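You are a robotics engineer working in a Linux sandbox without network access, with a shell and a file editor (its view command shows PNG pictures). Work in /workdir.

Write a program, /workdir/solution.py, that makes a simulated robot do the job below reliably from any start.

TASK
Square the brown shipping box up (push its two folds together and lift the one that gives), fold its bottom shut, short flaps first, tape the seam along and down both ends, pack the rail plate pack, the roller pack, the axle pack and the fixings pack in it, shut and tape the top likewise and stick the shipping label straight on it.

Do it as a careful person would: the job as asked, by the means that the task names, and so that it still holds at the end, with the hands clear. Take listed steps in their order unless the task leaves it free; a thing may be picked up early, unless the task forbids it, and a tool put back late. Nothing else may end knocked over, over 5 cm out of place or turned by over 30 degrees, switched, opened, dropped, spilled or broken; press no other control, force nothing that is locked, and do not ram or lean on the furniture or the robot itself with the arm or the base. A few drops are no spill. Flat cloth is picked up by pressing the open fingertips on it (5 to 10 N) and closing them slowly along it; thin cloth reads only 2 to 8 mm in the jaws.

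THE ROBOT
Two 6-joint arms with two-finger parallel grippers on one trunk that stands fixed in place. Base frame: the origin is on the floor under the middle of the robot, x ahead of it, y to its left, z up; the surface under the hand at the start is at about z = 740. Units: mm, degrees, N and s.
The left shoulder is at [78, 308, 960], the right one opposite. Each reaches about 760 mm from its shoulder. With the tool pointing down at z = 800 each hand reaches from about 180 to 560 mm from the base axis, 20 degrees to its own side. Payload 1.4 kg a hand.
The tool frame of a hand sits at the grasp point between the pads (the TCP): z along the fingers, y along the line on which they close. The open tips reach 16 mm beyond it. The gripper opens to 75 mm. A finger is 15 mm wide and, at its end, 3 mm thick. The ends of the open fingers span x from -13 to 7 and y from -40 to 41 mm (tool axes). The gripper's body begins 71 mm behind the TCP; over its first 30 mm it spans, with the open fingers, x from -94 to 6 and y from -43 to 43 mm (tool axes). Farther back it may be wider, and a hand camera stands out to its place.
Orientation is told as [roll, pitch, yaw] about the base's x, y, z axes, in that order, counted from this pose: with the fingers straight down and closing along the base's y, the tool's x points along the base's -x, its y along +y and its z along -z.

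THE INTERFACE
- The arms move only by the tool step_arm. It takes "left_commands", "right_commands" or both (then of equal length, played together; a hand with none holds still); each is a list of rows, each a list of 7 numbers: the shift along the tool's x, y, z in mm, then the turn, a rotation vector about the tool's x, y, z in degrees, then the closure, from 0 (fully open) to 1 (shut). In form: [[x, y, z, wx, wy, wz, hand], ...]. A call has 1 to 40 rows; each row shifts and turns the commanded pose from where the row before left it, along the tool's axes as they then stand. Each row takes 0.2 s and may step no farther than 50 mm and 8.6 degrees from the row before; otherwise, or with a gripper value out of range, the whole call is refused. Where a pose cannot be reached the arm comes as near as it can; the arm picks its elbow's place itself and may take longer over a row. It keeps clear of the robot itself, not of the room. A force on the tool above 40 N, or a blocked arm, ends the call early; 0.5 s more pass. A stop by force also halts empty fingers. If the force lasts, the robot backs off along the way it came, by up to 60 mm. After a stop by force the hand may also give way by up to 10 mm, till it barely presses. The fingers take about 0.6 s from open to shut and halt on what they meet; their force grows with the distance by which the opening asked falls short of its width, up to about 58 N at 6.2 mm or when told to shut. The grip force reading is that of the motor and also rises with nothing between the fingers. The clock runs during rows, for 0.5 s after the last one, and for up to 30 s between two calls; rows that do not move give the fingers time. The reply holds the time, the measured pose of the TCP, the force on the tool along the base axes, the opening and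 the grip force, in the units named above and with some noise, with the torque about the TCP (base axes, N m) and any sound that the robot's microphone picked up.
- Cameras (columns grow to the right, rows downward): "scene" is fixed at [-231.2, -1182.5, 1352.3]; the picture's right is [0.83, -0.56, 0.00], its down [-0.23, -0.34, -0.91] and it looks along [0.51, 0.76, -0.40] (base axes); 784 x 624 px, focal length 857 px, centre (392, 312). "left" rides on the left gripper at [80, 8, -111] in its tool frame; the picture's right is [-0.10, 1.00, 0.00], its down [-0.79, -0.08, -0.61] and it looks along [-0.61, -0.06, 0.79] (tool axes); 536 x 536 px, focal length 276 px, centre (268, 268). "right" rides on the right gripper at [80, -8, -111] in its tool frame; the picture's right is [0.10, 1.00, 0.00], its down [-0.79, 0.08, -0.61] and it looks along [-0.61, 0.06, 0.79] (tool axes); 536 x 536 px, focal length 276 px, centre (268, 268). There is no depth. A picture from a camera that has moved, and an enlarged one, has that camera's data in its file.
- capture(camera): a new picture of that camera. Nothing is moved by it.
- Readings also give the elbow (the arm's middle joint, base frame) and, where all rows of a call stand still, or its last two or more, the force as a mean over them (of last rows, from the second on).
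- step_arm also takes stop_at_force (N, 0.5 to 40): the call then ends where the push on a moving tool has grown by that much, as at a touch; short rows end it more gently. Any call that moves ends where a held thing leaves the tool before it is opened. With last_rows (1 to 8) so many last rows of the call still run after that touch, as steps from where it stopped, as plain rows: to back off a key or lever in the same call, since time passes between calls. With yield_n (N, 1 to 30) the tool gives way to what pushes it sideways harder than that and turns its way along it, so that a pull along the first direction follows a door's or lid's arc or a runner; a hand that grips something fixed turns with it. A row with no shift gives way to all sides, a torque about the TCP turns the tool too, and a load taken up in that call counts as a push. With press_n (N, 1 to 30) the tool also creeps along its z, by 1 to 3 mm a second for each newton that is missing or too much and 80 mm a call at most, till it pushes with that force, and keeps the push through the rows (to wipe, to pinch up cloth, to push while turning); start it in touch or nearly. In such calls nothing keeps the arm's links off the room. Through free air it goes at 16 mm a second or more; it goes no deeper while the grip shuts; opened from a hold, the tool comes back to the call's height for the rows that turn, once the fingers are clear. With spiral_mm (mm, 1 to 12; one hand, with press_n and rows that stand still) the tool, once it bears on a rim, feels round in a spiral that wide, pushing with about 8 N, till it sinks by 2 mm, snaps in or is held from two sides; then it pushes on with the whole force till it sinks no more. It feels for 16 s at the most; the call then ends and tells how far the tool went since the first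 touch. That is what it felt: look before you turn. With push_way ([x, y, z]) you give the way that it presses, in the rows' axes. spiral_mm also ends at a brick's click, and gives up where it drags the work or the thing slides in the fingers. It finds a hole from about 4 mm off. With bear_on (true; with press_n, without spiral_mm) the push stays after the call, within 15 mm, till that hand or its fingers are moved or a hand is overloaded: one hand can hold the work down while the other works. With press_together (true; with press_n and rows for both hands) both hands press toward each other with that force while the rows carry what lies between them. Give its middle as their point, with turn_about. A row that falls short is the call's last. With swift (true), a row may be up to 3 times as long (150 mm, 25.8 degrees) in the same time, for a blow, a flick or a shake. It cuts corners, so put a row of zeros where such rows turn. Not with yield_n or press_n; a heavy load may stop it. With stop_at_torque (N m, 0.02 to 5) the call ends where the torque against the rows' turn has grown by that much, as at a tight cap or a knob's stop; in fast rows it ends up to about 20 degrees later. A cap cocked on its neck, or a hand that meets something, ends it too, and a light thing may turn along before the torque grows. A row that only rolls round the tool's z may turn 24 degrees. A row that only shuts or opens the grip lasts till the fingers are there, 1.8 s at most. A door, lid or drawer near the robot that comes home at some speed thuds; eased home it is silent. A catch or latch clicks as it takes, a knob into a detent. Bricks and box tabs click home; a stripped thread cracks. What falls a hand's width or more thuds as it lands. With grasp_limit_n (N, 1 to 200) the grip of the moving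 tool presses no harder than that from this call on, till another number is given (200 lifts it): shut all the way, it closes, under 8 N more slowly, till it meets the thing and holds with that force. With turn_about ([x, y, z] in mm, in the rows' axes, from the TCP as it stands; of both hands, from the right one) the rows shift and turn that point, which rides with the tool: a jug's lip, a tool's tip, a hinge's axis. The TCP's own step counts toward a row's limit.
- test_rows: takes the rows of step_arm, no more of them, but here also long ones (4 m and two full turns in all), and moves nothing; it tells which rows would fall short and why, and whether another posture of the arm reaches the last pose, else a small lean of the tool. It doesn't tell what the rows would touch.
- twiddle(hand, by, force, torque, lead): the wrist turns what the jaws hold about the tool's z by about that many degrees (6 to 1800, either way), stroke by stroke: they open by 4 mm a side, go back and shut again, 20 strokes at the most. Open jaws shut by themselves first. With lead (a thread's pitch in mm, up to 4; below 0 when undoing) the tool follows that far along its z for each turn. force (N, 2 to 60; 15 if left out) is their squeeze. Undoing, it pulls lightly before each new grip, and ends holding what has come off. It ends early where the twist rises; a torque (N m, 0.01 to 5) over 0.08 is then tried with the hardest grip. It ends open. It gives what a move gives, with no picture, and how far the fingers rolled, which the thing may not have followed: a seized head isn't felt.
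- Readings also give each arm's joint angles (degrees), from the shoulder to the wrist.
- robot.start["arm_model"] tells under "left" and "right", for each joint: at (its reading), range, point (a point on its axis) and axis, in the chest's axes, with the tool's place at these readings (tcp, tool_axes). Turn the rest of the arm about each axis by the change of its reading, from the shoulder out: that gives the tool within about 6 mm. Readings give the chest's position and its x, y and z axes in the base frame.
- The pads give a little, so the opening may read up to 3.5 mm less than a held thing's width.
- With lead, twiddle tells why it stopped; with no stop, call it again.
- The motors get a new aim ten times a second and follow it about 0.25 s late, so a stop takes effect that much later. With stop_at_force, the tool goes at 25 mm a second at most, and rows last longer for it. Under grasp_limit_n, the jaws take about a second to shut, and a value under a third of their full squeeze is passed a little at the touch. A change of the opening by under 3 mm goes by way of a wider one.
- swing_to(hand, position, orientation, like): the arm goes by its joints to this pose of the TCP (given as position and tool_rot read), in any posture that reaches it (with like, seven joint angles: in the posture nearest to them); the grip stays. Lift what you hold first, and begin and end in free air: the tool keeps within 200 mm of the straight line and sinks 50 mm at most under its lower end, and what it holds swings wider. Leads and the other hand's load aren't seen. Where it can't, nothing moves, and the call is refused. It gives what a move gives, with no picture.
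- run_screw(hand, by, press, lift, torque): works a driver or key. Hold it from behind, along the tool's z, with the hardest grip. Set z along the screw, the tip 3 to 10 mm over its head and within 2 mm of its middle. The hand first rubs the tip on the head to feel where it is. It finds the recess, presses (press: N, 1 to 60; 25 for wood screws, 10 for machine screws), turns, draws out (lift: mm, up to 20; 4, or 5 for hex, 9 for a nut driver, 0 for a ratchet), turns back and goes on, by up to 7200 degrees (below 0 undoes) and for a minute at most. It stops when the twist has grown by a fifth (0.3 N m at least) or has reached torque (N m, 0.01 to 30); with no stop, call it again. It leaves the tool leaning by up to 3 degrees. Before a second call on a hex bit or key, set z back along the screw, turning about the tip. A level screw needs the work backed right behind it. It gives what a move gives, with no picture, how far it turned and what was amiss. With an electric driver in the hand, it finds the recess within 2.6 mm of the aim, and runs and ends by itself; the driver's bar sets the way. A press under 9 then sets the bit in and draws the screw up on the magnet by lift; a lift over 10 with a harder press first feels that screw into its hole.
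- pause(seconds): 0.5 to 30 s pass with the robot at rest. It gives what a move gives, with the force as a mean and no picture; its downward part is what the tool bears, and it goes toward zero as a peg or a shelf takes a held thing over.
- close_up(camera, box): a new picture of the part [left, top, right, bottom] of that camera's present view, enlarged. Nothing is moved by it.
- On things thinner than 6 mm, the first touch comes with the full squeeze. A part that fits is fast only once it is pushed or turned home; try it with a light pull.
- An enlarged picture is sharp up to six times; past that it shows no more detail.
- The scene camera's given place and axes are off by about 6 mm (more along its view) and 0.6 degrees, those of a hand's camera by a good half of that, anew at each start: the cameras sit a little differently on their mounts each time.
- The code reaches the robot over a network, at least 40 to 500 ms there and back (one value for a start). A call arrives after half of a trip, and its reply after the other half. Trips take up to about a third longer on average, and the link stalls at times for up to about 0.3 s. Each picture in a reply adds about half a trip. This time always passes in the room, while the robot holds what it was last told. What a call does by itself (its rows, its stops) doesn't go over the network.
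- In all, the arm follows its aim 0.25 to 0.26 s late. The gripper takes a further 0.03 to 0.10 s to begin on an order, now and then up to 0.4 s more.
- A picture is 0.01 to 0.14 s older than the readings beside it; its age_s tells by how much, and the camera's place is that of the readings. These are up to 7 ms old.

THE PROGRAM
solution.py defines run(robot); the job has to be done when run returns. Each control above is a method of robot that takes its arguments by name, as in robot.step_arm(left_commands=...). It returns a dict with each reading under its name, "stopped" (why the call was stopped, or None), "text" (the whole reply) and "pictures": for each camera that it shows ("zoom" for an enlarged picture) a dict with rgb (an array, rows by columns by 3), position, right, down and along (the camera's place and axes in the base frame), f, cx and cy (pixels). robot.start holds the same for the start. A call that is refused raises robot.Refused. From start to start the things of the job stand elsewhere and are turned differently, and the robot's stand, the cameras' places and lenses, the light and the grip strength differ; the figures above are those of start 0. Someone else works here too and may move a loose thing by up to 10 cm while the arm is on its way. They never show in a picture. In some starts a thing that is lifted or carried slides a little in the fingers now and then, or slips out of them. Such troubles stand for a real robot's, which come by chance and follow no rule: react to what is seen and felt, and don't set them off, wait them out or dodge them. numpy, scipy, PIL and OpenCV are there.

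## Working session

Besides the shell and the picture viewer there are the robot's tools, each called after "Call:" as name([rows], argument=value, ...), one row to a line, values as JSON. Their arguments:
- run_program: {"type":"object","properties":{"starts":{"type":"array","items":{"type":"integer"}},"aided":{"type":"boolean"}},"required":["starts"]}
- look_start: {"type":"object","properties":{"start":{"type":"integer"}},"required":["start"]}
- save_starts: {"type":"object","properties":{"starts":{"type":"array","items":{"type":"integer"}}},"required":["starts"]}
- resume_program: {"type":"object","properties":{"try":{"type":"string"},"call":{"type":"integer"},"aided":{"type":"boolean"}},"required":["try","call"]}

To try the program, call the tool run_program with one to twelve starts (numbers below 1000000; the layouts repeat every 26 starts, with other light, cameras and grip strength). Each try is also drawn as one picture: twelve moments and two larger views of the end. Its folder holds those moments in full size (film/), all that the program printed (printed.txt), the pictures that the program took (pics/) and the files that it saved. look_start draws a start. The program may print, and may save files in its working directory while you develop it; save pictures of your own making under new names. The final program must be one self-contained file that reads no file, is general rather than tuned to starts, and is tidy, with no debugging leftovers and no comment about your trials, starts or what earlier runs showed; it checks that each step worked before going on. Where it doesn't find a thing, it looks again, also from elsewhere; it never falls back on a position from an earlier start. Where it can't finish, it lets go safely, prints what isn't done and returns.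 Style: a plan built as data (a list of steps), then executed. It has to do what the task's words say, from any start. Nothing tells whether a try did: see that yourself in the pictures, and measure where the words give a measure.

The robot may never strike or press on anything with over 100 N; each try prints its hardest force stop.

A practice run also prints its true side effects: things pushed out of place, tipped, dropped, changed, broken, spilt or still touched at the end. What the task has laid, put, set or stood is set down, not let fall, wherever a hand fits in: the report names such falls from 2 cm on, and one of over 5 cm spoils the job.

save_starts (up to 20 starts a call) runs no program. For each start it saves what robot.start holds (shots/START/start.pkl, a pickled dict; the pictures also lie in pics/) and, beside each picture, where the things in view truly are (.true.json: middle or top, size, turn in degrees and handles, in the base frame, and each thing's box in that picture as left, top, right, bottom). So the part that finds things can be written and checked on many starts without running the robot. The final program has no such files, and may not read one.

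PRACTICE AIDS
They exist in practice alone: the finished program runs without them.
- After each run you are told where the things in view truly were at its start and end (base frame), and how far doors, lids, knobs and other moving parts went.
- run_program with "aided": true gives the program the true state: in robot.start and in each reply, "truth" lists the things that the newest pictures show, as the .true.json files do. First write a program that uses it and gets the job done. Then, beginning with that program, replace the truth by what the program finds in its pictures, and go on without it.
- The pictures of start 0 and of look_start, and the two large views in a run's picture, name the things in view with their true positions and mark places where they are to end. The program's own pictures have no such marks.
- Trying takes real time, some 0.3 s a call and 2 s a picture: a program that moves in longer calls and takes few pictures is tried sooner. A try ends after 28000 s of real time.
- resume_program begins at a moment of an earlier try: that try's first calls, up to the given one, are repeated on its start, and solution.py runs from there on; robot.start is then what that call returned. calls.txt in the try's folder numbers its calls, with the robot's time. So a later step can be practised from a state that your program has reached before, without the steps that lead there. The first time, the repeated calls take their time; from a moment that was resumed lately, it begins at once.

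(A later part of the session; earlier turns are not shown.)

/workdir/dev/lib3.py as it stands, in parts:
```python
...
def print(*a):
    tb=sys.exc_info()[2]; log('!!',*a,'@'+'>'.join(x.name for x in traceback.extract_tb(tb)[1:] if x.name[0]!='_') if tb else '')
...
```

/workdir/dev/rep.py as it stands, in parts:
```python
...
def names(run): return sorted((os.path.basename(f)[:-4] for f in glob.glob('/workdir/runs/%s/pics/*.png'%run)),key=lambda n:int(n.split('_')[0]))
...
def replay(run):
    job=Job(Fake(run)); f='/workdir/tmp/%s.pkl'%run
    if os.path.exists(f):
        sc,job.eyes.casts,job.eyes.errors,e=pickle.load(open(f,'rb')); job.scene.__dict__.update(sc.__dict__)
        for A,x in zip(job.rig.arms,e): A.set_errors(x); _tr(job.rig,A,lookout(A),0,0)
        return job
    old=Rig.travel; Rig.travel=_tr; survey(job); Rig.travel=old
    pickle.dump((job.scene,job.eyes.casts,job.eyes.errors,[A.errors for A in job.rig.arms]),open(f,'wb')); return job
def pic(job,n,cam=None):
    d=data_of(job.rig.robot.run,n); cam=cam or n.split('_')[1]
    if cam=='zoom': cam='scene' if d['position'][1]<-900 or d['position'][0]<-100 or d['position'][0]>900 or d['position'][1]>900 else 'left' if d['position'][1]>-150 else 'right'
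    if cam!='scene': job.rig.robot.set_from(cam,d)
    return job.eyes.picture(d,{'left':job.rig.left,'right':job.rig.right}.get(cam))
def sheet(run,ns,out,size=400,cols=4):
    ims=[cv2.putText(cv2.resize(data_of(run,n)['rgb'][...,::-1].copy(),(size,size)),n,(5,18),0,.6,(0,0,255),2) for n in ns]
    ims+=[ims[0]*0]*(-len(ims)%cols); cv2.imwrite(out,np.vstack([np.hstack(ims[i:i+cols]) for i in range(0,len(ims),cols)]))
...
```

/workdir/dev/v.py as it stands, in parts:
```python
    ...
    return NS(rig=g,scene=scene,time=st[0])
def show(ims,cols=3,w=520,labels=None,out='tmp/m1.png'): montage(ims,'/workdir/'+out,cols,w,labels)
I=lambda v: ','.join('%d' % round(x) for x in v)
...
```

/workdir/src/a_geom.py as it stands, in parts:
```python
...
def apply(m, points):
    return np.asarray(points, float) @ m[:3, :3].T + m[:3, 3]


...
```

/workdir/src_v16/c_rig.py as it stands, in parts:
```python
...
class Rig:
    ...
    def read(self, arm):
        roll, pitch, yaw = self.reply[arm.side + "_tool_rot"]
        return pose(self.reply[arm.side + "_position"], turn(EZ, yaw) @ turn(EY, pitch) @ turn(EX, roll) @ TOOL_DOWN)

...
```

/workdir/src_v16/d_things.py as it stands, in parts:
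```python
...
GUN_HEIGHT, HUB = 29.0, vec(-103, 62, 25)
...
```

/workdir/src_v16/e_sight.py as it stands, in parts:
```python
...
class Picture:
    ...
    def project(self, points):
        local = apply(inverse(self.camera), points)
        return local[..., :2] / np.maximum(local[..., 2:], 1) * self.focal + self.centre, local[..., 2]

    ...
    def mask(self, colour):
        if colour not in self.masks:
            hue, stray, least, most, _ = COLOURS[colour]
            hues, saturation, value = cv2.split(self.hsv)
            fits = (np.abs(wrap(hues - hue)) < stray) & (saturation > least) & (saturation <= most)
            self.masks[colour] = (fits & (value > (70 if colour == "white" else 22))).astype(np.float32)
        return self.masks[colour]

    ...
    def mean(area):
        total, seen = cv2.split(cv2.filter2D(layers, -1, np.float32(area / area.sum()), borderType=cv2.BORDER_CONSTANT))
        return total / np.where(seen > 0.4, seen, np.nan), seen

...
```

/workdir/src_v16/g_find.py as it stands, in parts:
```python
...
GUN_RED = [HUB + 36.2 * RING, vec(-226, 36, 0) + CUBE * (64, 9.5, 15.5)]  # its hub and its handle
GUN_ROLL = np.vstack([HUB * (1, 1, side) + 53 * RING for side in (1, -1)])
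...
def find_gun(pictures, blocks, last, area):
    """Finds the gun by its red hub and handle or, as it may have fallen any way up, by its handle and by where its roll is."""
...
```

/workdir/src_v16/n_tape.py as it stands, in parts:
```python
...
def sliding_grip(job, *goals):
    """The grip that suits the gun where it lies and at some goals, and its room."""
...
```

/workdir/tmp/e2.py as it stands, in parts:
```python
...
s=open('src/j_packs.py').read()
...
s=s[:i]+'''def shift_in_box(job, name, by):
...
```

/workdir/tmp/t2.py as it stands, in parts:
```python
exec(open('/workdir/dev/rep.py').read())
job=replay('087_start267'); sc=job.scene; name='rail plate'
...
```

```bash
cd /workdir; sed -n 1,215p src/n_tape.py
```

```text
# ---------------------------------------------------------------- taping
# Upright, the gun can be worked only with the hand's camera toward its nose; so that the hand can take it that way round,
# it is first turned on the table with the other grip.

ROLLER, TAPE_LEG = 12.0, 49.0


def handle_grip(side, at, tilt):
    return pose((at, 36, 0), tool_axes((sin(tilt), 0, -cos(tilt)), side * EY))


WORKING_GRIP = handle_grip(-1, -190, 10)


def gun_load(grip):
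    return Load("gun", grip, 4.5, (-115, 45, 0), GUN_BALLS)


def handle_up(gun):
    """The turn about its handle that leads to the frame in which grips are given, for a gun that lies any way up."""
    return max((pose(36 * EY, turn(EX, angle)) @ pose(-36 * EY) for angle in range(0, 360, 90)), key=lambda frame: (gun @ frame)[2, 2])


def expect_gun(job):
    scene, last = job.scene, job.scene.gun
    gun = fit_on_table([job.eyes.shoot(job.rig.right)], "gun", GUN_RED[not face_up(last):], [last], scene.blocks("gun", "table"))
    scene.gun = see_gun(job, roam=False) if gun is None else gun
    if strayed(last, scene.gun, 20, 8):
        raise Trouble("the tape gun is no longer where it was")


def grip_handle(job, grip, force=200):
    rig, scene, right = job.rig, job.scene, job.rig.right
    rig.travel(right, scene.gun @ grip @ pose(-70 * EZ), scene.blocks(), 70)
    expect_gun(job)
    tool = scene.gun @ grip
    rig.move({right: rig.settle(right, tool @ pose(-45 * EZ)) @ tool}, rest=1)
    if not 14 < rig.grip(right, force) < 38:
        raise Trouble("the fingers have missed the tape gun's handle")


def release_handle(job, tool):
    job.rig.jaws(job.rig.right, 70)
    job.rig.move({job.rig.right: tool @ pose(-80 * EZ)}, rest=1)
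    see_gun(job)


def sliding_grip(job, *goals):
    """The grip that suits the gun where it lies and at some goals, and its room."""
    blocks, up, found = job.scene.blocks("gun"), handle_up(job.scene.gun), []
    stages = [(gun @ up, pose(-back * EZ)) for back in (0, 75) for gun in (job.scene.gun, *goals)]
    for side, tilts in ((1, (-20, 25, 44)), (-1, (-35, 0, 30))):
        numbers, room = best_posture(job.rig.right, lambda *grip: [(gun @ handle_grip(side, *grip) @ back, blocks) for gun, back in stages],
                                     [(-265, -200, -190 if side > 0 else -225), tilts], 70, tries=50)
        found.append((up @ handle_grip(side, *numbers), room))
    return max(found, key=lambda way: way[1])


def swing_handle_in(job):
    """Pushes the gun round by its handle or its nose, as far as the shut fingertips reach, so that the handle comes toward the robot."""
    rig, scene, right = job.rig, job.scene, job.rig.right
    pivot, blocks = apply(scene.gun, (-120, 52, 0)), scene.blocks()
    away = wrap(heading(scene.gun[:3, 0]) - heading(pivot - ARM_BASE["right"]))

    def pushing(gun, up, *lean):
        tip = apply(gun, point) + up * EZ
        return tip_at(tip, turn(EZ, heading(tip - ARM_BASE["right"])) @ pointing(*lean))

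    for most, point in itertools.product((50, 30, 12), ((-255, 36, 0), (-4, 3, 0))):
        guns = [pose(pivot, turn(EZ, -np.sign(away) * angle)) @ shifted(scene.gun, -pivot) for angle in np.linspace(-20, min(most, abs(away)), 7)]
        stages = [(guns[-1], 0, scene.blocks("gun") + [(guns[-1] @ pose(level(HUB)), vec(46, 46, 25))]), (guns[0], 0, blocks), (guns[0], 70, blocks)]
        lean, room = best_posture(right, lambda *lean: [(pushing(gun, up, *lean), near) for gun, up, near in stages],
                                  [(-10, 25, 65), (-25, 0, 25), (-25, 90, 205)], tries=50)
        if room > 0:
            break
    else:
        raise Trouble("the tape gun is out of reach")
    rig.travel(right, pushing(guns[0], 70, *lean), blocks, 0)
    scene.gun = guns[-1]
    rig.move({right: [pushing(gun, -6, *lean) for gun in (*guns, guns[-2])] + [pushing(guns[-2], 70, *lean)]}, speed=50, rest=1)
    rig.travel(right, lookout(right), scene.blocks())
    see_gun(job, [job.eyes.shoot(arm) for arm in (None, right)])


def slide_gun(job, goal):
    """Slides and turns the gun on the table."""
    rig, scene, right = job.rig, job.scene, job.rig.right
    for _ in range(5):
        if sliding_grip(job)[1] > -4:
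            break
        swing_handle_in(job)
    grip, room = sliding_grip(job, goal)
    if room < -8:
        raise Trouble("the tape gun is out of reach")
    grip_handle(job, grip)
    scene.gun, tool = goal, goal @ grip
    rig.move({right: tool}, rest=2)
    rig.settle(right, tool)
    release_handle(job, tool)


def room_for_gun(scene, gun):
    return clearances(moved_balls(gun, GUN_BALLS), scene.blocks("gun", "table")).min() - 20


def turn_gun_over(job, lane):
    """Lifts the gun by the very end of its handle, so loosely that it swings down, and lays it down the other way up."""
    rig, scene, right = job.rig, job.scene, job.rig.right
    grip = handle_grip(-1, -270, 0)
    grip_handle(job, GUN_OVER @ grip, 12)
    tool, scene.gun = scene.gun @ GUN_OVER @ grip, lane @ flat_pose(582, 13, GUN_HEIGHT, 10)

    def lifting(share):
        return pose(tool[:3, 3] + share * (270 * EZ + 70 * tool[:3, 0]), turn(lane[:3, 1], -15 * share ** 3) @ tool[:3, :3])

    def laying(angle, up=0):
        held = apply(scene.gun @ pose(rot=turn(EY, angle)), grip[:3, 3]) + (up - 20 * (1 - cos(angle))) * EZ
        return pose(held, (scene.gun @ handle_grip(1, 0, 0.6 * angle))[:3, :3])

    rig.move({right: [lifting(share) for share in (0.4, 0.7, 1)]}, rest=3)
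    rig.move({right: laying(85, 45)}, rest=2)
    rig.move({right: [laying(angle) for angle in range(80, -1, -10)]}, rest=1)
    release_handle(job, laying(0))


def right_gun(job):
    """Lays a gun that has fallen back on its plate; there is a free lane for that, out from the arm's base."""
    scene = job.scene
    if face_up(scene.gun):
        return
    lane = first_with_room([flat_pose(*ARM_BASE["right"][:2], TABLE, yaw) for yaw in (-30, -36, -42)],
                           lambda lane: room_for_gun(scene, lane @ flat_pose(585, 107, GUN_HEIGHT, 65) @ GUN_OVER))
    if scene.gun[2, 2] > -0.5:
        rest, tilt, edge = (GUN_ON_ROLL, 40, 25) if scene.gun[2, 1] < 0 else (GUN_ON_ROLLER, -48, -27)
        slide_gun(job, lane @ pose(420 * EX, turn(EX, tilt)) @ pose(edge * EY) @ rest)
    if scene.gun[2, 2] < -0.5:
        slide_gun(job, lane @ flat_pose(585, 107, GUN_HEIGHT, 65) @ GUN_OVER)
    if scene.gun[2, 2] < -0.5:
        turn_gun_over(job, lane)
    if scene.gun[2, 2] < 0.9:
        raise Trouble("the tape gun does not lie on its plate")


def room_to_take(job, gun):
    tool, blocks = gun @ WORKING_GRIP, job.scene.blocks("gun")
    return posture_room(job.rig.right, [(stage, blocks) for stage in (tool, tool @ pose(-70 * EZ), shifted(tool, 90 * EZ))], 70)


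def take_gun(job):
    rig, scene, right = job.rig, job.scene, job.rig.right
    right_gun(job)
    if room_to_take(job, scene.gun) < 4:
        places = sorted(itertools.product(range(365, 486, 20), range(-595, -454, 20), (30, 40, 50, 60)), key=lambda place: norm(vec(*place) - (425, -535, 40)))
        slide_gun(job, first_with_room([flat_pose(x, y, TABLE + GUN_HEIGHT, yaw) @ pose(-WORKING_GRIP[:3, 3]) for x, y, yaw in places if x > scene.front_edge + 30],
                                       lambda gun: room_for_gun(scene, gun), lambda gun: room_to_take(job, gun) - 6))
    grip_handle(job, WORKING_GRIP)
    right.load = gun_load(WORKING_GRIP)
    rig.move({right: shifted(scene.gun @ WORKING_GRIP, 90 * EZ)}, rest=1)


def check_gun_in_hand(job):
    right = job.rig.right
    grip = find_in_hand(job.eyes.shoot(right), "gun", GUN_RED, right.load.grip)
    if grip is None:
        raise Trouble("the tape gun has slipped")
    right.load = gun_load(grip)
    if strayed(grip, WORKING_GRIP, 25, 8):
        raise Trouble("the tape gun has turned in the fingers")


def lay_gun_down(job):
    rig, scene, right = job.rig, job.scene, job.rig.right
    tool = scene.gun @ pose(right.load.grip[:3, 3], WORKING_GRIP[:3, :3])
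    rig.travel(right, shifted(tool, (70 + 3 * gap(right.load.grip, WORKING_GRIP)[1]) * EZ), scene.blocks("gun"))
    rig.move({right: tool}, speed=60, rest=1)
    right.load = Load()
    rig.move({right: tool}, rest=2)
    rig.jaws(right, 70)
    rig.move({right: tool @ pose(-80 * EZ)}, rest=1)
    see_gun(job)


def roller_pose(along, height, tilt, aside=0):
    """The upright gun's pose in the box's frame."""
    nose, blade = -EZ * cos(tilt) - EX * sin(tilt), EX * cos(tilt) - EZ * sin(tilt)
    return pose((along, aside, height), np.column_stack([nose, blade, np.cross(nose, blade)]))


class Stroke:
    """Leads the gun's roller along the seam's plane and keeps it straight."""

    def __init__(self, job):
        self.rig, self.scene, self.trim = job.rig, job.scene, np.zeros(4)

    def tool(self, along, height, tilt, aside=0):
        axes = from_rotvec(self.trim[1:]) @ roller_pose(along, height, tilt)[:3, :3]
        return self.scene.box.frame @ pose((along, self.trim[0] + aside, height), axes) @ self.rig.right.load.grip

    def roll(self, *stages, also=()):
        """Each stage is a place along the box, a height, a tilt, and the force along the box and upward; tells where the roller is."""
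        right, frame, path = self.rig.right, self.scene.box.frame, []
        gun = inverse(right.load.grip)
        for along, height, tilt, push, lift in stages:
            path.append(right.pressing(self.tool(along, height, tilt), frame[:3, :3] @ (push, 0, lift), gun[:3, 3]))
        self.rig.move({right: path, **dict(also)}, speed=50, spin=20, rest=1)
        asked, got = (inverse(frame) @ tool @ gun for tool in (self.tool(*stages[-1][:3]), self.rig.at(right)))
        askew = to_rotvec(from_rotvec(-self.trim[1:]) @ asked[:3, :3] @ got[:3, :3].T)
        self.trim = np.clip(self.trim * (0.6, 0.85, 0.85, 0.85) + 0.6 * vec(-got[1, 3], *askew), -10, 10)
        return got[:3, 3]


def hold_seam(job):
    """The open left fingers press both long flaps down."""
    rig, box, left = job.rig, job.scene.box, job.rig.left
```

```bash
cd /workdir; cat src/e_sight.py; cat runs/087_start231/printed.txt; cat runs/087_start210/printed.txt; sed -n 1,60p src/d_things.py
```

```text
# ---------------------------------------------------------------- pictures

# A colour: its hue and how far that may stray, its least and most saturation, and the mix of red, green and blue that brings it out.
COLOURS = {"card": (34, 9, 0.25, 0.68, (1, 0, -1)), "rail plate": (222, 14, 0.33, 1, (-1, 0, 1)), "roller": (22, 6, 0.45, 1, (1, 0, -1)),
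           "axle": (134, 22, 0.24, 1, (-1.4, 2, -0.6)), "fixings": (47, 7, 0.45, 1, (0.5, 0.5, -1)), "gun": (2, 11, 0.4, 1, (1, -1, 0)),
           "tape": (31, 9, 0.52, 1, (1, 0, -1)), "white": (0, 999, -1, 0.22, (0, 0, 0.6))}
CUBE = np.array([(x, y, z) for x in (-1, 1) for y in (-1, 1) for z in (-1, 1)], float)
MAP_STEP = 4.0
MAP_X, MAP_Y = np.meshgrid(np.arange(120, 984, MAP_STEP), np.arange(-840, 600, MAP_STEP))


def corners(blocks):
    return [apply(frame, CUBE * half) for frame, half in blocks]


def camera_axes(right, down, along):
    u, _, v = np.linalg.svd(np.column_stack([right, down, along]))
    return u @ v


class Picture:
    """A picture with true colours, the arm that took it, its camera's given and true pose, and the balls of the arms as they stood."""

    def __init__(self, data, cast, arm, balls):
        self.raw, self.arm, self.balls = data["rgb"], arm, balls
        self.given = self.camera = pose(data["position"], camera_axes(data["right"], data["down"], data["along"]))
        self.focal, self.centre, self.size = data["f"], vec(data["cx"], data["cy"]) - 0.5, vec(*self.raw.shape[1::-1])
        self.balance(cast)

    def balance(self, cast):
        self.rgb, self.masks = self.raw / np.float32(cast), {}
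        self.hsv = cv2.cvtColor(cv2.GaussianBlur(self.rgb, (0, 0), 0.8), cv2.COLOR_RGB2HSV)

    def project(self, points):
        local = apply(inverse(self.camera), points)
        return local[..., :2] / np.maximum(local[..., 2:], 1) * self.focal + self.centre, local[..., 2]

    def sees(self, points, blocks=()):
        """Which points lie in the picture and are hidden neither by the robot nor by blocks."""
        pixels, depth = self.project(points)
        seen = (depth > 20) & np.all((pixels > 3) & (pixels < self.size - 4), axis=1)
        eye = self.camera[:3, 3]
        rays, balls = points - eye, self.balls[np.linalg.norm(self.balls[:, :3] - eye, axis=1) > 65]
        centres, lengths = balls[:, :3] - eye, np.sum(rays ** 2, axis=1)[:, None]
        dots = rays @ centres.T
        shares = np.clip(dots / lengths, 0, 1)
        seen &= np.all(np.sum(centres ** 2, axis=1) - 2 * shares * dots + shares ** 2 * lengths > (balls[:, 3] + 7) ** 2, axis=1)
        for frame, half in [*blocks, *STAND_BLOCKS]:
            start, way = apply(inverse(frame), eye), rays @ frame[:3, :3] + 1e-9
            near, far = np.sort([(-half - start) / way, (half - start) / way], axis=0)
            seen &= np.maximum(near.max(axis=1), 0) > np.minimum(far.min(axis=1), 1)
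        return seen

    def colours(self, points, blocks=()):
        """The colours at those of some points that it shows."""
        return sample(self.rgb, self.project(points)[0])[self.sees(points, blocks)]

    def mask(self, colour):
        if colour not in self.masks:
            hue, stray, least, most, _ = COLOURS[colour]
            hues, saturation, value = cv2.split(self.hsv)
            fits = (np.abs(wrap(hues - hue)) < stray) & (saturation > least) & (saturation <= most)
            self.masks[colour] = (fits & (value > (70 if colour == "white" else 22))).astype(np.float32)
        return self.masks[colour]

    def filled(self, colour):
        """The patches of a colour with whatever they enclose."""
        mask = self.mask(colour).astype(np.uint8)
        for patch in cv2.findContours(mask, cv2.RETR_EXTERNAL, cv2.CHAIN_APPROX_SIMPLE)[0]:
            cv2.fillConvexPoly(mask, cv2.convexHull(patch), 1)
        return mask.astype(np.float32)


def sample(image, pixels):
    grid = np.clip(pixels, -9, 9999).astype(np.float32).reshape(len(pixels), -1, 2)
    return cv2.remap(image, grid, None, cv2.INTER_LINEAR, borderMode=cv2.BORDER_REPLICATE).reshape(pixels.shape[:-1] + image.shape[2:])


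def top_view(pictures, layer, height, blocks=()):
    """The mean of what the pictures show on a level above the table, as a map; not a number where none shows anything."""
    points = np.dstack([MAP_X, MAP_Y, np.full(MAP_X.shape, TABLE + height)])
    sparse, total, count = points[1::3, 1::3], 0.0, 0.0
    for picture in pictures:
        seen = np.kron(picture.sees(sparse.reshape(-1, 3), blocks).reshape(sparse.shape[:2]), np.ones((3, 3)))
        rays = points - picture.camera[:3, 3]
        weight = seen * np.maximum(-rays[..., 2], 0) ** 2 / np.sum(rays ** 2, axis=2)
        total, count = total + weight * sample(layer(picture), picture.project(points)[0]), count + weight
    return total / np.where(count > 0.01, count, np.nan)


def match(view, inside, outside, yaws, allowed=True):
    """The frame on the table where a map is highest within each of some rectangles and lowest in others round them."""
    half = int(np.max(np.abs(outside)) * 1.42 / MAP_STEP) + 1
    x, y = np.meshgrid(*[np.arange(-half, half + 1) * MAP_STEP] * 2)
    layers, best = np.dstack([np.nan_to_num(view), np.isfinite(view)]).astype(np.float32), (-1.0, np.eye(4))

    def mean(area):
        total, seen = cv2.split(cv2.filter2D(layers, -1, np.float32(area / area.sum()), borderType=cv2.BORDER_CONSTANT))
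        return total / np.where(seen > 0.4, seen, np.nan), seen

    for yaw in yaws:
        u, v = x * cos(yaw) + y * sin(yaw), y * cos(yaw) - x * sin(yaw)
        within, around = (np.array([(u > a) & (v > b) & (u < c) & (v < d) for a, b, c, d in areas]) for areas in (inside, outside))
        high, seen = np.min([mean(area) for area in within], axis=0)
        contrast = np.nan_to_num(high - mean(around.any(axis=0) & ~within.any(axis=0))[0]) * (1 + seen) * allowed
        at = np.unravel_index(np.argmax(contrast), contrast.shape)
        if contrast[at] > best[0]:
            best = contrast[at], flat_pose(MAP_X[at], MAP_Y[at], TABLE, yaw)
    return best[1]


class Outline:
    """Points along the outline of some convex solids in a picture, and the edges of a colour found near them."""

    def __init__(self, picture, colour, solids, reach, blocks, lone, play, shift):
        pixels, depth = picture.project(np.vstack(solids))
        self.picture, self.play = picture, play * (1 + depth.mean() / 350)
        cover, marks, first = np.zeros(picture.rgb.shape[:2], np.uint8), [], 0
        for solid in solids if depth.min() > 20 else []:
            ring = first + cv2.convexHull(np.float32(pixels[first:first + len(solid)]), returnPoints=False).ravel()
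            cv2.fillConvexPoly(cover, np.int32(np.round(pixels[ring])), 1)
            for a, b in zip(ring, np.roll(ring, -1)):
                count = round(norm(solid[a - first] - solid[b - first]) / 8)
                marks += [(a, b, (k + 0.5) / count) for k in range(count)]
            first += len(solid)
        marks = np.reshape(marks, (-1, 3))
        self.ends, self.shares = marks[:, :2].astype(int), marks[:, 2:]
        self.normals = (pixels[self.ends[:, 1]] - pixels[self.ends[:, 0]])[:, ::-1] * (1, -1)
        self.normals /= np.linalg.norm(self.normals, axis=1)[:, None] + 1e-9
        points = self.points(solids)
        self.edges, depth = picture.project(points)
        self.scale, self.expected = depth / picture.focal, 0
        if len(marks):
            self.keep(picture.sees(points, blocks) & (sample(cover, self.edges + 2.5 * self.normals) == 0))
            self.expected = len(self.edges)
        if self.expected:
            self.edges += self.play * shift / self.scale[:, None]
            self.seek(colour, reach, lone)

    def points(self, solids):
        ends = np.vstack(solids)[self.ends]
        return ends[:, 0] + self.shares * (ends[:, 1] - ends[:, 0])

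    def keep(self, which):
        self.ends, self.shares, self.normals, self.edges, self.scale = (
            values[which] for values in (self.ends, self.shares, self.normals, self.edges, self.scale))

    def seek(self, colour, reach, lone):
        """Moves each point across the outline to where the colour falls off; lone tells that it does not go on beyond."""
        reaches = np.maximum(reach / self.scale, 2.5)[:, None]
        steps = np.arange(-int(min(reaches.max(), 120)) - 4, int(min(reaches.max(), 120)) + 4.1, 0.5)
        lines, aside = self.edges[:, None] + steps[:, None] * self.normals[:, None], (self.normals[:, ::-1] * (1, -1))[:, None]
        rgb, mask = (np.mean([sample(image, lines + k * aside) for k in (-2, -1, 0, 1, 2)], axis=0)
                     for image in (self.picture.rgb, self.picture.mask(colour)))
        key = rgb @ COLOURS[colour][4]
        fall = sum(np.roll(key, k, axis=1) - np.roll(key, -k, axis=1) for k in (1, 2)) / 2
        merit = fall * np.roll(mask, 5, axis=1) * (1 - 0.75 * lone * np.roll(mask, -6, axis=1)) * np.clip(2 - 2 * (steps / reaches) ** 2, 0, 1)
        best = np.argmax(merit, axis=1)[:, None]
        peak = np.take_along_axis(fall, best, axis=1)
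        weights = np.maximum(fall - 0.5 * peak, 0) * (np.abs(steps - steps[best]) < 2.1) + 1e-9
        self.edges = self.edges + self.normals * (weights @ steps / weights.sum(axis=1))[:, None]
        self.keep((peak[:, 0] > 6) & (merit.max(axis=1) > 2.5))

    def misfit(self, solids):
        return np.sum((self.picture.project(self.points(solids))[0] - self.edges) * self.normals, axis=1) * self.scale


def fit(pictures, colour, shape, guess, spread, reaches, blocks=(), lone=True, play=True):
    """Adjusts the numbers that make a shape till its outline lies on the edges of its colour; with play the pictures may shift against each other.

    Gives the numbers, the share of the outline that is borne out, and how unsure each number is."""
    guess, spread, count = np.array(guess, float), np.array(spread, float), len(guess)
    change = np.zeros(count + 2 * len(pictures))

    def misfits(change):
        solids = shape(guess + change[:count] * spread)
        return np.concatenate([[]] + [outline.misfit(solids) for outline in outlines]) + shifts @ change[count:]

    for reach in reaches:
        outlines = [Outline(picture, colour, shape(guess + change[:count] * spread), reach, blocks, lone, play and len(pictures) > 1, shift)
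                    for picture, shift in zip(pictures, change[count:].reshape(-1, 2))]
        grain = np.maximum(np.concatenate([[]] + [outline.scale for outline in outlines]), 1)
        shifts = block_diag(np.zeros((0, 0)), *(outline.normals * outline.play for outline in outlines))
        off, step = misfits(change), np.zeros(len(change))
        slopes = np.column_stack([(misfits(change + 0.01 * axis) - off) * 100 for axis in np.eye(count, len(change))] + [shifts])
        for _ in range(8):
            weights = 1 / (1 + ((off + slopes @ step) / np.maximum(reach / 4, grain)) ** 2) / (4 * grain ** 2 + reach ** 2 / 4)
            firmness = (slopes.T * weights) @ slopes + np.eye(len(change))
            step = -np.linalg.solve(firmness, (slopes.T * weights) @ off + change)
        change += step
    borne = np.sum(np.abs(misfits(change)) < 1.5 + grain) / max(12, sum(outline.expected for outline in outlines))
    return guess + change[:count] * spread, borne, spread * np.sqrt(np.diag(np.linalg.inv(firmness))[:count])


Trouble: the axle pack has turned in the fingers
Trouble: the box is not to be seen
Trouble: stopped in row 8 (right hand): the held thing left the tool; the commanded pose is now the measured one
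Trouble: the fingers have missed the tape gun's handle
Trouble: the fingers have missed the tape gun's handle
Trouble: the fingers have missed the tape gun's handle
Trouble: the fingers have missed the tape gun's handle
Trouble: the fingers have missed the tape gun's handle
Not done: tape the bottom; turn the box over; put the rail plate pack in; see that the rail plate pack lies right; put the roller pack in; see that the roller pack lies right; put the axle pack in; see that the axle pack lies right; put the fixings pack in; see that the fixings pack lies right; fold the top's short flaps; turn the box for shutting its top; fold the top's far long flap; fold the top's near long flap; tape the top; stick the label on; see that the label is straight; put the tape gun back; take the hands clear
Trouble: the roller pack has slipped
Trouble: the fixings pack is not to be seen
Trouble: the fixings pack is no longer where it was
Trouble: the fixings pack has turned in the fingers
Trouble: the fixings pack is no longer where it was
Trouble: the fixings pack has turned in the fingers
Trouble: the fixings pack is not to be seen
Trouble: the fixings pack is not in the box
Trouble: the fixings pack is not in the box
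Trouble: the fixings pack is not in the box
Trouble: the fixings pack is not in the box
Trouble: the fixings pack is not in the box
Trouble: the fixings pack is not in the box
Not done: see that the fixings pack lies right; fold the top's short flaps; turn the box for shutting its top; fold the top's far long flap; fold the top's near long flap; tape the top; stick the label on; see that the label is straight; put the tape gun back; take the hands clear
# ---------------------------------------------------------------- the things

CARD, FLAP = 3.5, 85.0
HALF_LENGTH, HALF_WIDTH, HALF_DEPTH = 120.0, 85.0, 50.7  # from the box's middle to its creases
END_WALL = HALF_LENGTH + CARD
# A flap: the way its wall faces, that wall's distance from the middle, half the flap's width, and how much lower it is creased.
FLAPS = {"left": (180, HALF_LENGTH, 82, CARD), "right": (0, HALF_LENGTH, 82, CARD),
         "far": (90, HALF_WIDTH, 117, 0), "near": (-90, HALF_WIDTH, 117, 0)}
SHORT_REST, LONG_REST = 90.0, 53.0  # where creased flaps spring back to
FOLDS = [(0, 0, 0), (SHORT_REST, 0, 0), (SHORT_REST, LONG_REST, 0), (SHORT_REST, LONG_REST, LONG_REST), (SHORT_REST, 90, 90)]
FLAT_ENDS = (-HALF_LENGTH - 2, HALF_LENGTH + 2 * HALF_WIDTH)
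PACKS = {"rail plate": vec(155, 43, 28), "roller": vec(82, 44, 30), "axle": vec(74, 40, 22), "fixings": vec(70, 46, 34)}
LABEL, LABEL_HEIGHT = vec(114, 76), 75.0
GUN_HEIGHT, HUB = 29.0, vec(-103, 62, 25)
GUN_OVER = pose((0, 72, 0), turn(EX, 180))  # half a turn about its handle
GUN_BALLS = np.array([(0, 0, 15, 13), (0, 0, -15, 13), (-35, 15, 0, 28), (-80, 60, 0, 32), (-104, 85, 0, 32),
                      (-128, 60, 0, 32), (-104, 35, 0, 32), (-230, 36, 0, 18), (-275, 36, 0, 18)], float)


def face_up(frame):
    return frame[2, 2] > 0.5


class Box:
    """The box. Its frame lies on the table under its middle, x along it to the right and y away from the robot.

    Turns counts how often it has been rolled away from the robot by a quarter turn. The upper flaps are those on top or,
    while it lies on a wall, those toward the robot; 0 is open and 90 shut. Skew is how far its walls fall short of square.
    """

    def __init__(self, frame, turns=0, upper=None, lower=None, skew=0.0):
        self.frame, self.turns, self.lying, self.skew = frame, turns, turns % 2 == 0, skew
        self.upper, self.lower = dict(upper or dict.fromkeys(FLAPS, 0.0)), dict(lower or dict.fromkeys(FLAPS, 0.0))

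    def moved(self, frame, tumbled=False):
        if tumbled and not self.lying:
            return Box(frame, self.turns + 1, self.lower, self.upper, -self.skew)
        return Box(frame, self.turns + tumbled, self.upper, self.lower, self.skew)

    def folded(self, short, far, near):
        return Box(self.frame, self.turns, dict(left=short, right=short, far=far, near=near), self.lower, self.skew)

    @property
    def height(self):
        return HALF_WIDTH * cos(self.skew) + CARD if self.lying else HALF_DEPTH + (1.5 if self.lower["near"] > 45 else FLAP)

    @property
    def top(self):
        return self.height + HALF_DEPTH + CARD

    @property
    def middle(self):
        return self.frame @ pose(self.height * EZ, turn(EX, 90 * self.lying))

    @property
    def base(self):
        """The frame under the wall on which it lies."""
        return self.frame @ pose(-HALF_WIDTH * sin(self.skew) * EX)

    def flap(self, name, angle, lower=False):
```

```bash
cd /workdir; cat > tmp/t3.py <<'E'
exec(open('/workdir/dev/rep.py').read())
job=replay('087_start231'); sc=job.scene
ns=names('087_start231'); print([n for n in ns if int(n.split('_')[0])>325])
np.set_printoptions(precision=2,suppress=True)
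for A in job.rig.arms: A.opening=70
ps=[pic(job,n) for n in('360_left','361_right','359_scene')]
t=time.time()
g=find_gun(ps,[],sc.gun,sc.table); print(time.time()-t); print(g, apply(g,(-226,36,0)), apply(g,HUB*(1,1,0)), apply(g,(-290,36,0)),apply(g,(0,0,0)), sc.front_edge)
sc.gun=g
for n in list(sc.packs): del sc.packs[n]
print(sliding_grip(job))
ims=[]
for p in ps+[pic(job,'363_right')]:
    im=p.raw[...,::-1].copy()
    for S,c in((GUN_RED[1],(0,255,0)),(GUN_ROLL,(255,0,0))):
        px=p.project(apply(g,S))[0]; cv2.polylines(im,[cv2.convexHull(np.int32(px))],True,c,1)
    c=p.project(apply(g,(-150,36,0)))[0].astype(int); r=110 if len(ims)<3 else 250
    im=cv2.getRectSubPix(im,(2*r,2*r),(float(c[0]),float(c[1]))); ims.append(cv2.resize(im,(500,500)))
cv2.imwrite('tmp/m1.png',np.hstack(ims[1:]))
E
python3 tmp/t3.py; sed -n '345,372p' runs/087_start231/calls.txt | cut -c1-330
```

```text
['327_right', '335_scene', '336_left', '337_right', '339_right', '347_scene', '348_left', '349_right', '351_right', '359_scene', '360_left', '361_right', '363_right', '371_scene', '372_left', '373_right']
2.119870185852051
[[   0.48    0.19   -0.86  435.66]
 [   0.8     0.31    0.51 -491.23]
 [   0.37   -0.93    0.    889.32]
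 [   0.      0.      0.      1.  ]] [ 334.63 -660.45  773.  ] [ 398.18 -554.    793.89] [ 304.11 -711.58  749.54] [ 435.66 -491.23  889.32] 272.0
(array([[  -0.96,    0.  ,   -0.28, -190.2 ],
       [  -0.28,    0.  ,    0.96,   36.  ],
       [   0.  ,    1.  ,   -0.  ,    0.  ],
       [   0.  ,    0.  ,    0.  ,    1.  ]]), 27.354029647413352)
```

```bash
cd /workdir; cat > tmp/t4.py <<'E'
exec(open('/workdir/dev/rep.py').read())
ns=names('087_start210'); ns=[n for n in ns if 395<int(n.split('_')[0])<560]; print(ns)
E
python3 tmp/t4.py
```

```text
['400_left', '403_zoom', '404_zoom', '405_scene', '406_left', '407_right', '411_scene', '412_left', '413_right', '416_zoom', '417_zoom', '421_scene', '422_left', '423_right', '426_zoom', '427_zoom', '434_left', '445_scene', '446_left', '447_right', '449_left', '450_scene', '451_left', '452_right', '455_scene', '456_left', '457_right', '460_zoom', '461_zoom', '465_scene', '466_left', '467_right', '470_zoom', '471_zoom', '478_left', '489_scene', '490_left', '491_right', '493_left', '494_scene', '495_left', '496_right', '499_scene', '500_left', '501_right', '504_scene', '505_left', '506_right', '509_scene', '510_left', '511_right', '514_scene', '515_left', '516_right', '519_scene', '520_left', '521_right', '524_scene', '525_left', '526_right', '528_left', '530_left', '534_scene', '535_left', '536_right', '538_left', '540_left', '544_scene', '545_left', '546_right', '548_left', '550_left', '554_scene', '555_left', '556_right', '558_left']
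```

View /workdir/tmp/m1.png

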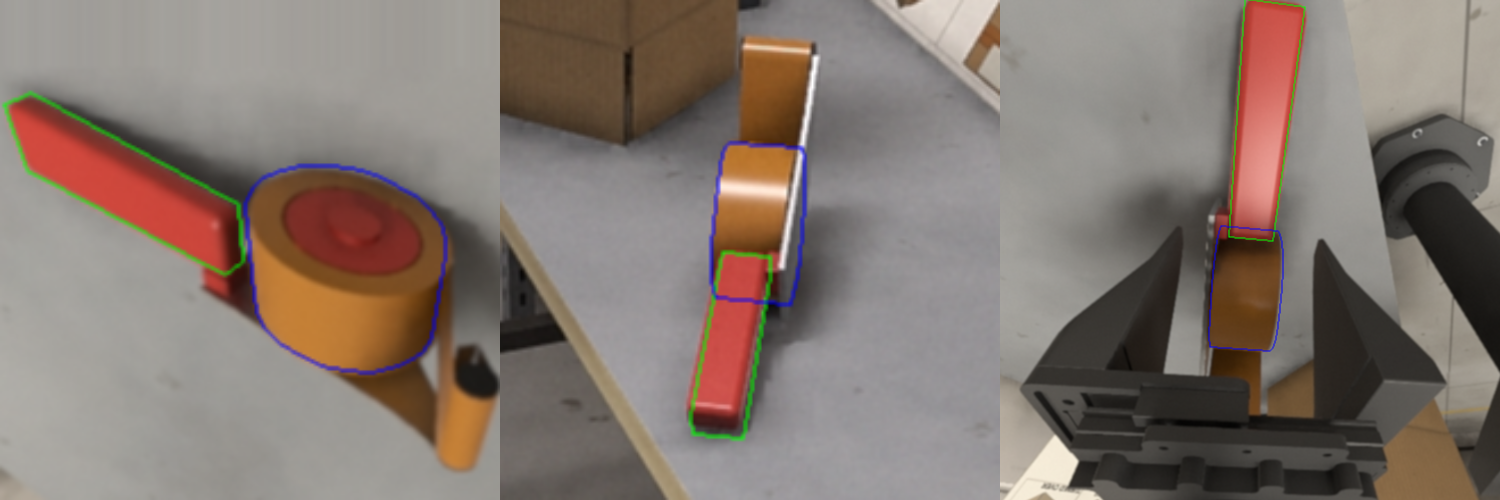

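```bash
cd /workdir; grep -nE '^ *(36[2-9]|370)\b' runs/087_start231/calls.txt | cut -c1-400; head -c 600 runs/087_start231/calls.txt; ls runs/087_start231; cat >> tmp/t4.py <<'E'
sheet('087_start210',['403_zoom','406_left','434_left','446_left','478_left','490_left','493_left','515_left'],'/workdir/tmp/m2.png',400,4)
E
python3 tmp/t4.py >/dev/null
```

```text
1 1.2 s pause
2 3.7 s step_arm
3 5.8 s step_arm
4 6.0 s capture
5 10.5 s step_arm
6 10.7 s capture
7 13.6 s step_arm
8 13.8 s capture
9 16.9 s step_arm
10 17.1 s capture
11 20.0 s step_arm
12 20.2 s capture
13 24.3 s step_arm
14 24.5 s capture
15 27.9 s step_arm
16 28.1 s capture
17 32.0 s step_arm
18 32.2 s capture
19 36.9 s step_arm
20 37.1 s capture
21 39.9 s step_arm
22 40.1 s capture
23 43.9 s step_arm
24 44.1 s capture
25 51.6 s step_arm
26 51.8 s capture
27 56.1 s step_arm
28 56.3 s capture
29 58.6 s step_arm
30 58.9 s capture
31 66.0 s step_arm
32 66.2 s capture
33 72.1 s step_arm
34 7calls.txt
film
film.png
pics
printed.txt
solution.py
```

View /workdir/tmp/m2.png

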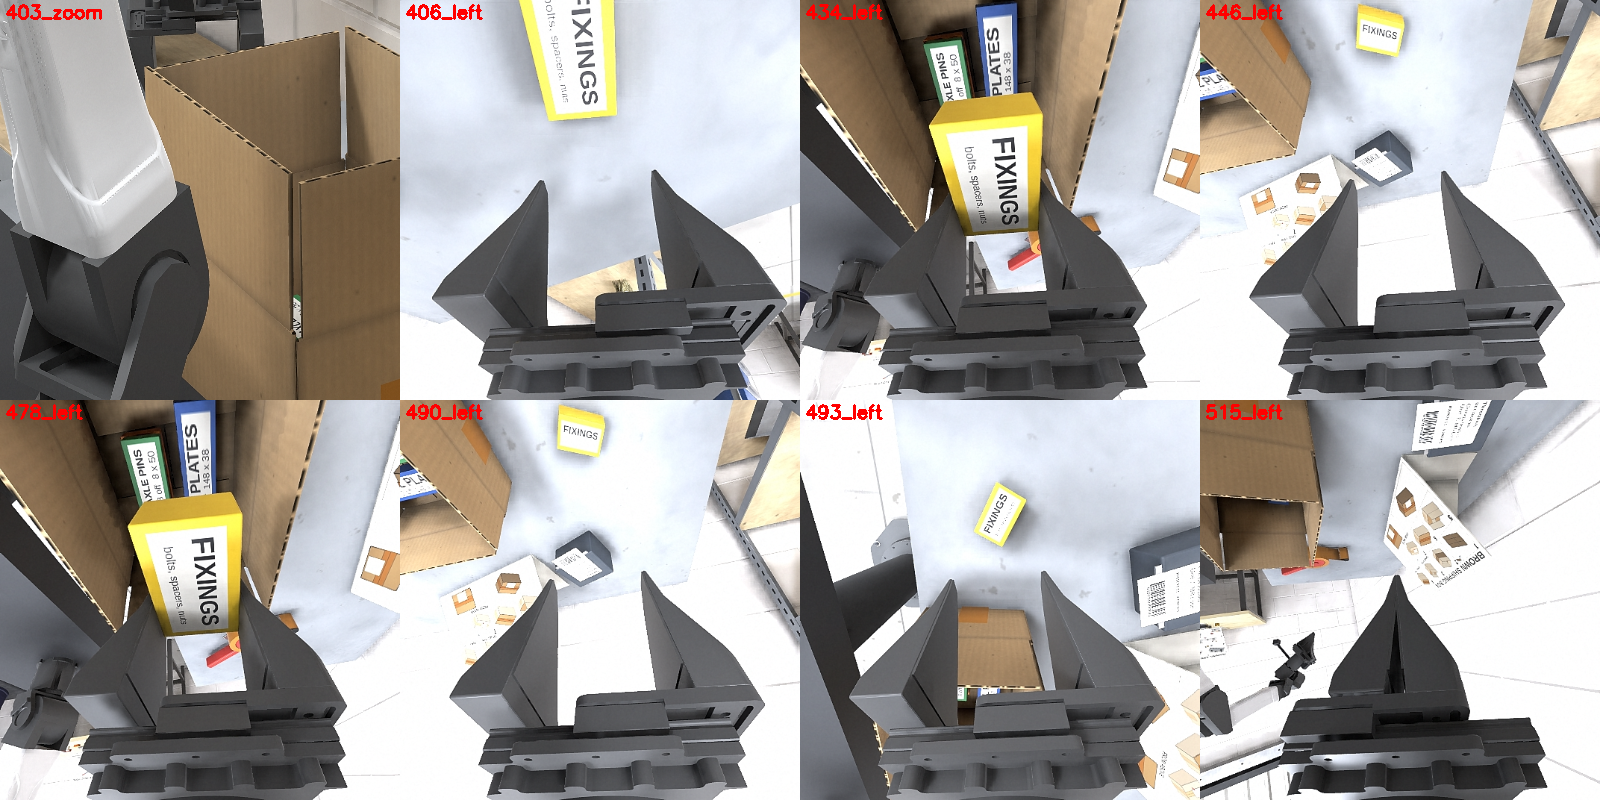

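```bash
cd /workdir; cat > tmp/t4.py <<'E'
exec(open('/workdir/dev/rep.py').read())
np.set_printoptions(precision=2,suppress=True)
job=replay('087_start210'); sc=job.scene
for A in job.rig.arms: A.opening=70
print(job.eyes.casts)
for n in('406_left','434_left','446_left','490_left','493_left'):
    p=pic(job,n); h,s,v=cv2.split(p.hsv); m=(h>40)&(h<75)&(s>0.4)&(v>200)
    print(n,m.sum(),np.percentile(h[m],[5,25,50,75,95]),np.percentile(s[m],[5,25,50,75,95]),np.median(p.raw[m],axis=0),p.mask('fixings')[m].mean())
ns=names('087_start210')
for n in [n for n in ns if n.endswith('left')][:14]:
    p=pic(job,n); h,s,v=cv2.split(p.hsv); m=(h>12)&(h<40)&(s>0.45)&(v>235)
    if m.sum()>30: print(n,m.sum(),np.percentile(h[m],[5,25,50,75,95]),np.percentile(s[m],[5,25,50,75,95]),np.median(p.raw[m],axis=0),p.mask('roller')[m].mean())
E
python3 tmp/t4.py; cat src/f_eyes.py | sed -n 1,60p; grep -n "def shape" -A22 src/b_body.py; grep -n "def finger\|HAND\b\|^HAND" -A6 src/b_body.py | head -40
```

```text
{'scene': array([1.1, 1.1, 1.1], dtype=float32), 'left': array([1.54, 1.56, 1.62], dtype=float32), 'right': array([0.96, 0.94, 0.92], dtype=float32)}
# ---------------------------------------------------------------- the cameras

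ARM_ERRORS = (0.5, 0.5, 0.5, 3, 3, 3, 10, 5, 4, 0.4, 0.5, 0.01, 2.5, 2.5, 5, 0.35, 0.35, 0.25)  # their usual sizes
MOUNTS = {name: pose((80.3, -8.1 * side, -110.5), camera_axes((0.098 * side, 0.995, 0), (-0.787, 0.077 * side, -0.612), (-0.609, 0.06 * side, 0.791)))
          for name, side in (("left", -1), ("right", 1))}
CAMERA_ERRORS = (6, 6, 12, 0.6, 0.6, 0.6)
ARM_FEET = np.array([(*(base - down * EZ), 42) for base in ARM_BASE.values() for down in (45, 85)])
CARD_COLOUR = (160, 133, 97)


def camera_name(arm):
    return arm.side if arm else "scene"


def colour_cast(rgb):
    smooth = cv2.GaussianBlur(rgb.astype(np.float32), (0, 0), 1)
    grey = smooth.mean(axis=2)
    pale = (smooth.min(axis=2) > 0.68 * smooth.max(axis=2)) & (grey > 70) & (smooth.max(axis=2) < 250)
    return np.median(smooth[pale] / grey[pale][:, None], axis=0)


class Eyes:
    """Takes pictures and knows from where."""

    def __init__(self, rig):
        self.rig, self.first = rig, rig.robot.start["pictures"]
        self.casts = {name: colour_cast(data["rgb"]) for name, data in self.first.items()}
        self.errors = np.zeros(6)

    def locate(self, picture):
        """Sets where a picture was truly taken from."""
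        arm = picture.arm
        if arm is None:
            picture.camera = picture.given @ small_pose(self.errors)
        else:
            tool = arm.against_load(arm.true_pose(picture.given @ inverse(MOUNTS[arm.side])), -FLEX)
            picture.camera = tool @ MOUNTS[arm.side] @ small_pose(arm.errors[12:])
        return picture

    def picture(self, data, arm):
        balls = np.vstack([ARM_FEET] + [each.shape(self.rig.at(each))[0][:ARM_COUNT] for each in self.rig.arms])
        return self.locate(Picture(data, self.casts[camera_name(arm)], arm, balls))

    def shoot(self, arm=None, window=None):
        """A picture by an arm's camera or the fixed one, or of a window in its view."""
        robot, name = self.rig.robot, camera_name(arm)
        reply = robot.capture(camera=name) if window is None else robot.close_up(camera=name, box=[int(edge) for edge in window])
        return self.picture(next(iter(reply["pictures"].values())), arm)

    def look(self, points, margin=40.0, cameras=None):
        """Enlarged pictures by all the cameras that have some points in view."""
        pictures = []
        for arm in cameras or (None, *self.rig.arms):
            view = self.picture(self.first[camera_name(arm)], arm)
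            if arm:
                view.camera = self.rig.at(arm) @ MOUNTS[arm.side]
            pixels, depth = view.project(points)
            if view.sees(points).mean() > 0.2 and depth.min() > 25:
                low, high = np.maximum(pixels.min(axis=0), 0), np.minimum(pixels.max(axis=0), view.size)
                half = view.size / 2 * max(0.25, *((high - low + 2 * margin * view.focal / depth.mean()) / view.size))
136:    def shape(self, tool, opening=None):
137-        """The balls of the arm (fingers, hand, links, load), and the room left to its limits and to itself."""
138-        joints, slack = solve_joints(inverse(self.base) @ tool)
139-        _, points, axes = chain(self.base, joints)
140-        shoulder, elbow, pitch, wrist = points[1:5]
141-        finger = FINGER_BALLS + (0, (self.opening if opening is None else opening) / 2, 0, 0)
142-        hand = np.vstack([np.stack([finger, finger * (1, -1, 1, 1)], axis=1).reshape(-1, 4), HAND_BALLS])
143-        bend = elbow + turn(axes[1], joints[1] + joints[2] - 90) @ EZ * FOREARM_RISE
144-        elbow_motor = bend + 26 * unit(pitch - bend) + 8 * unit(elbow - bend) - 37 * axes[1]
145-        links = [(*(wrist + 55 * axes[4]), 34), (*(wrist + 82 * axes[4]), 35), (*pitch, 42), (*elbow_motor, 41)]
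146-        links += [(*(pitch + share * (bend - pitch)), 34) for share in (0.25, 0.5, 0.75, 1.0)]
147-        links += [(*(elbow + share * (shoulder - elbow)), radius)
148-                  for share, radius in ((0, 50), (0.3, 38), (0.55, 38), (0.8, 40), (1, 50))]
149-        balls = np.vstack([moved_balls(tool, hand), links, moved_balls(tool, self.load.balls)])
150-        carried = np.delete(balls, np.s_[HAND_COUNT:ARM_COUNT], axis=0)
151-        read = joints - self.errors[:6]
152-        spare = min(np.delete(read - JOINT_LOW, 2).min(), np.min(JOINT_HIGH - read), slack / 2 - 2, norm(level(wrist - points[0])) / 2 - 45,
153-                    between(carried, np.array(links[-4:])) - 10, clearances(balls[:HAND_COUNT + 3], self.stand).min() / 2 - 4)
154-        return balls, float(spare)
155-
156-
157-# ---------------------------------------------------------------- room
158-# Everything that is not an arm is a block: a pose and three half sizes.
22:HAND_BALLS = np.array([(-44, 0, -90, 35), (-44, 0, -128, 33), (-44, 0, -166, 37), (-20, 35, -66, 16),
23-                       (-20, -35, -66, 16), (-68, 35, -66, 16), (-68, -35, -66, 16), (88, 0, -120, 19),
24-                       (55, 0, -110, 9), (20, 0, -100, 9)], float)
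25-FINGER_COUNT = 2 * len(FINGER_BALLS)
26:HAND_COUNT = FINGER_COUNT + len(HAND_BALLS)
27-ARM_COUNT = HAND_COUNT + 13
28-
29-
30-def solve_joints(tool):
31-    """Joint angles for a tool pose, given from the arm's base, and how far the arm is from full stretch."""
32-    wrist = apply(tool, WRIST_IN_TOOL)Traceback (most recent call last):
  File "/workdir/tmp/t4.py", line 8, in <module>
    print(n,m.sum(),np.percentile(h[m],[5,25,50,75,95]),np.percentile(s[m],[5,25,50,75,95]),np.median(p.raw[m],axis=0),p.mask('fixings')[m].mean())
                    ~~~~~~~~~~~~~^^^^^^^^^^^^^^^^^^^^^^
    return _quantile_unchecked(
        a, q, axis, out, overwrite_input, method, keepdims, weights)
    return _ureduce(a,
                    func=_quantile_ureduce_func,
    ...<5 lines>...
                    overwrite_input=overwrite_input,
                    method=method)
    r = func(a, **kwargs)
    result = _quantile(arr,
                       quantiles=q,
    ...<2 lines>...
                       out=out,
                       weights=wgt)
    slices_having_nans = np.isnan(arr[-1, ...])
                                  ~~~^^^^^^^^^
IndexError: index -1 is out of bounds for axis 0 with size 0
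```

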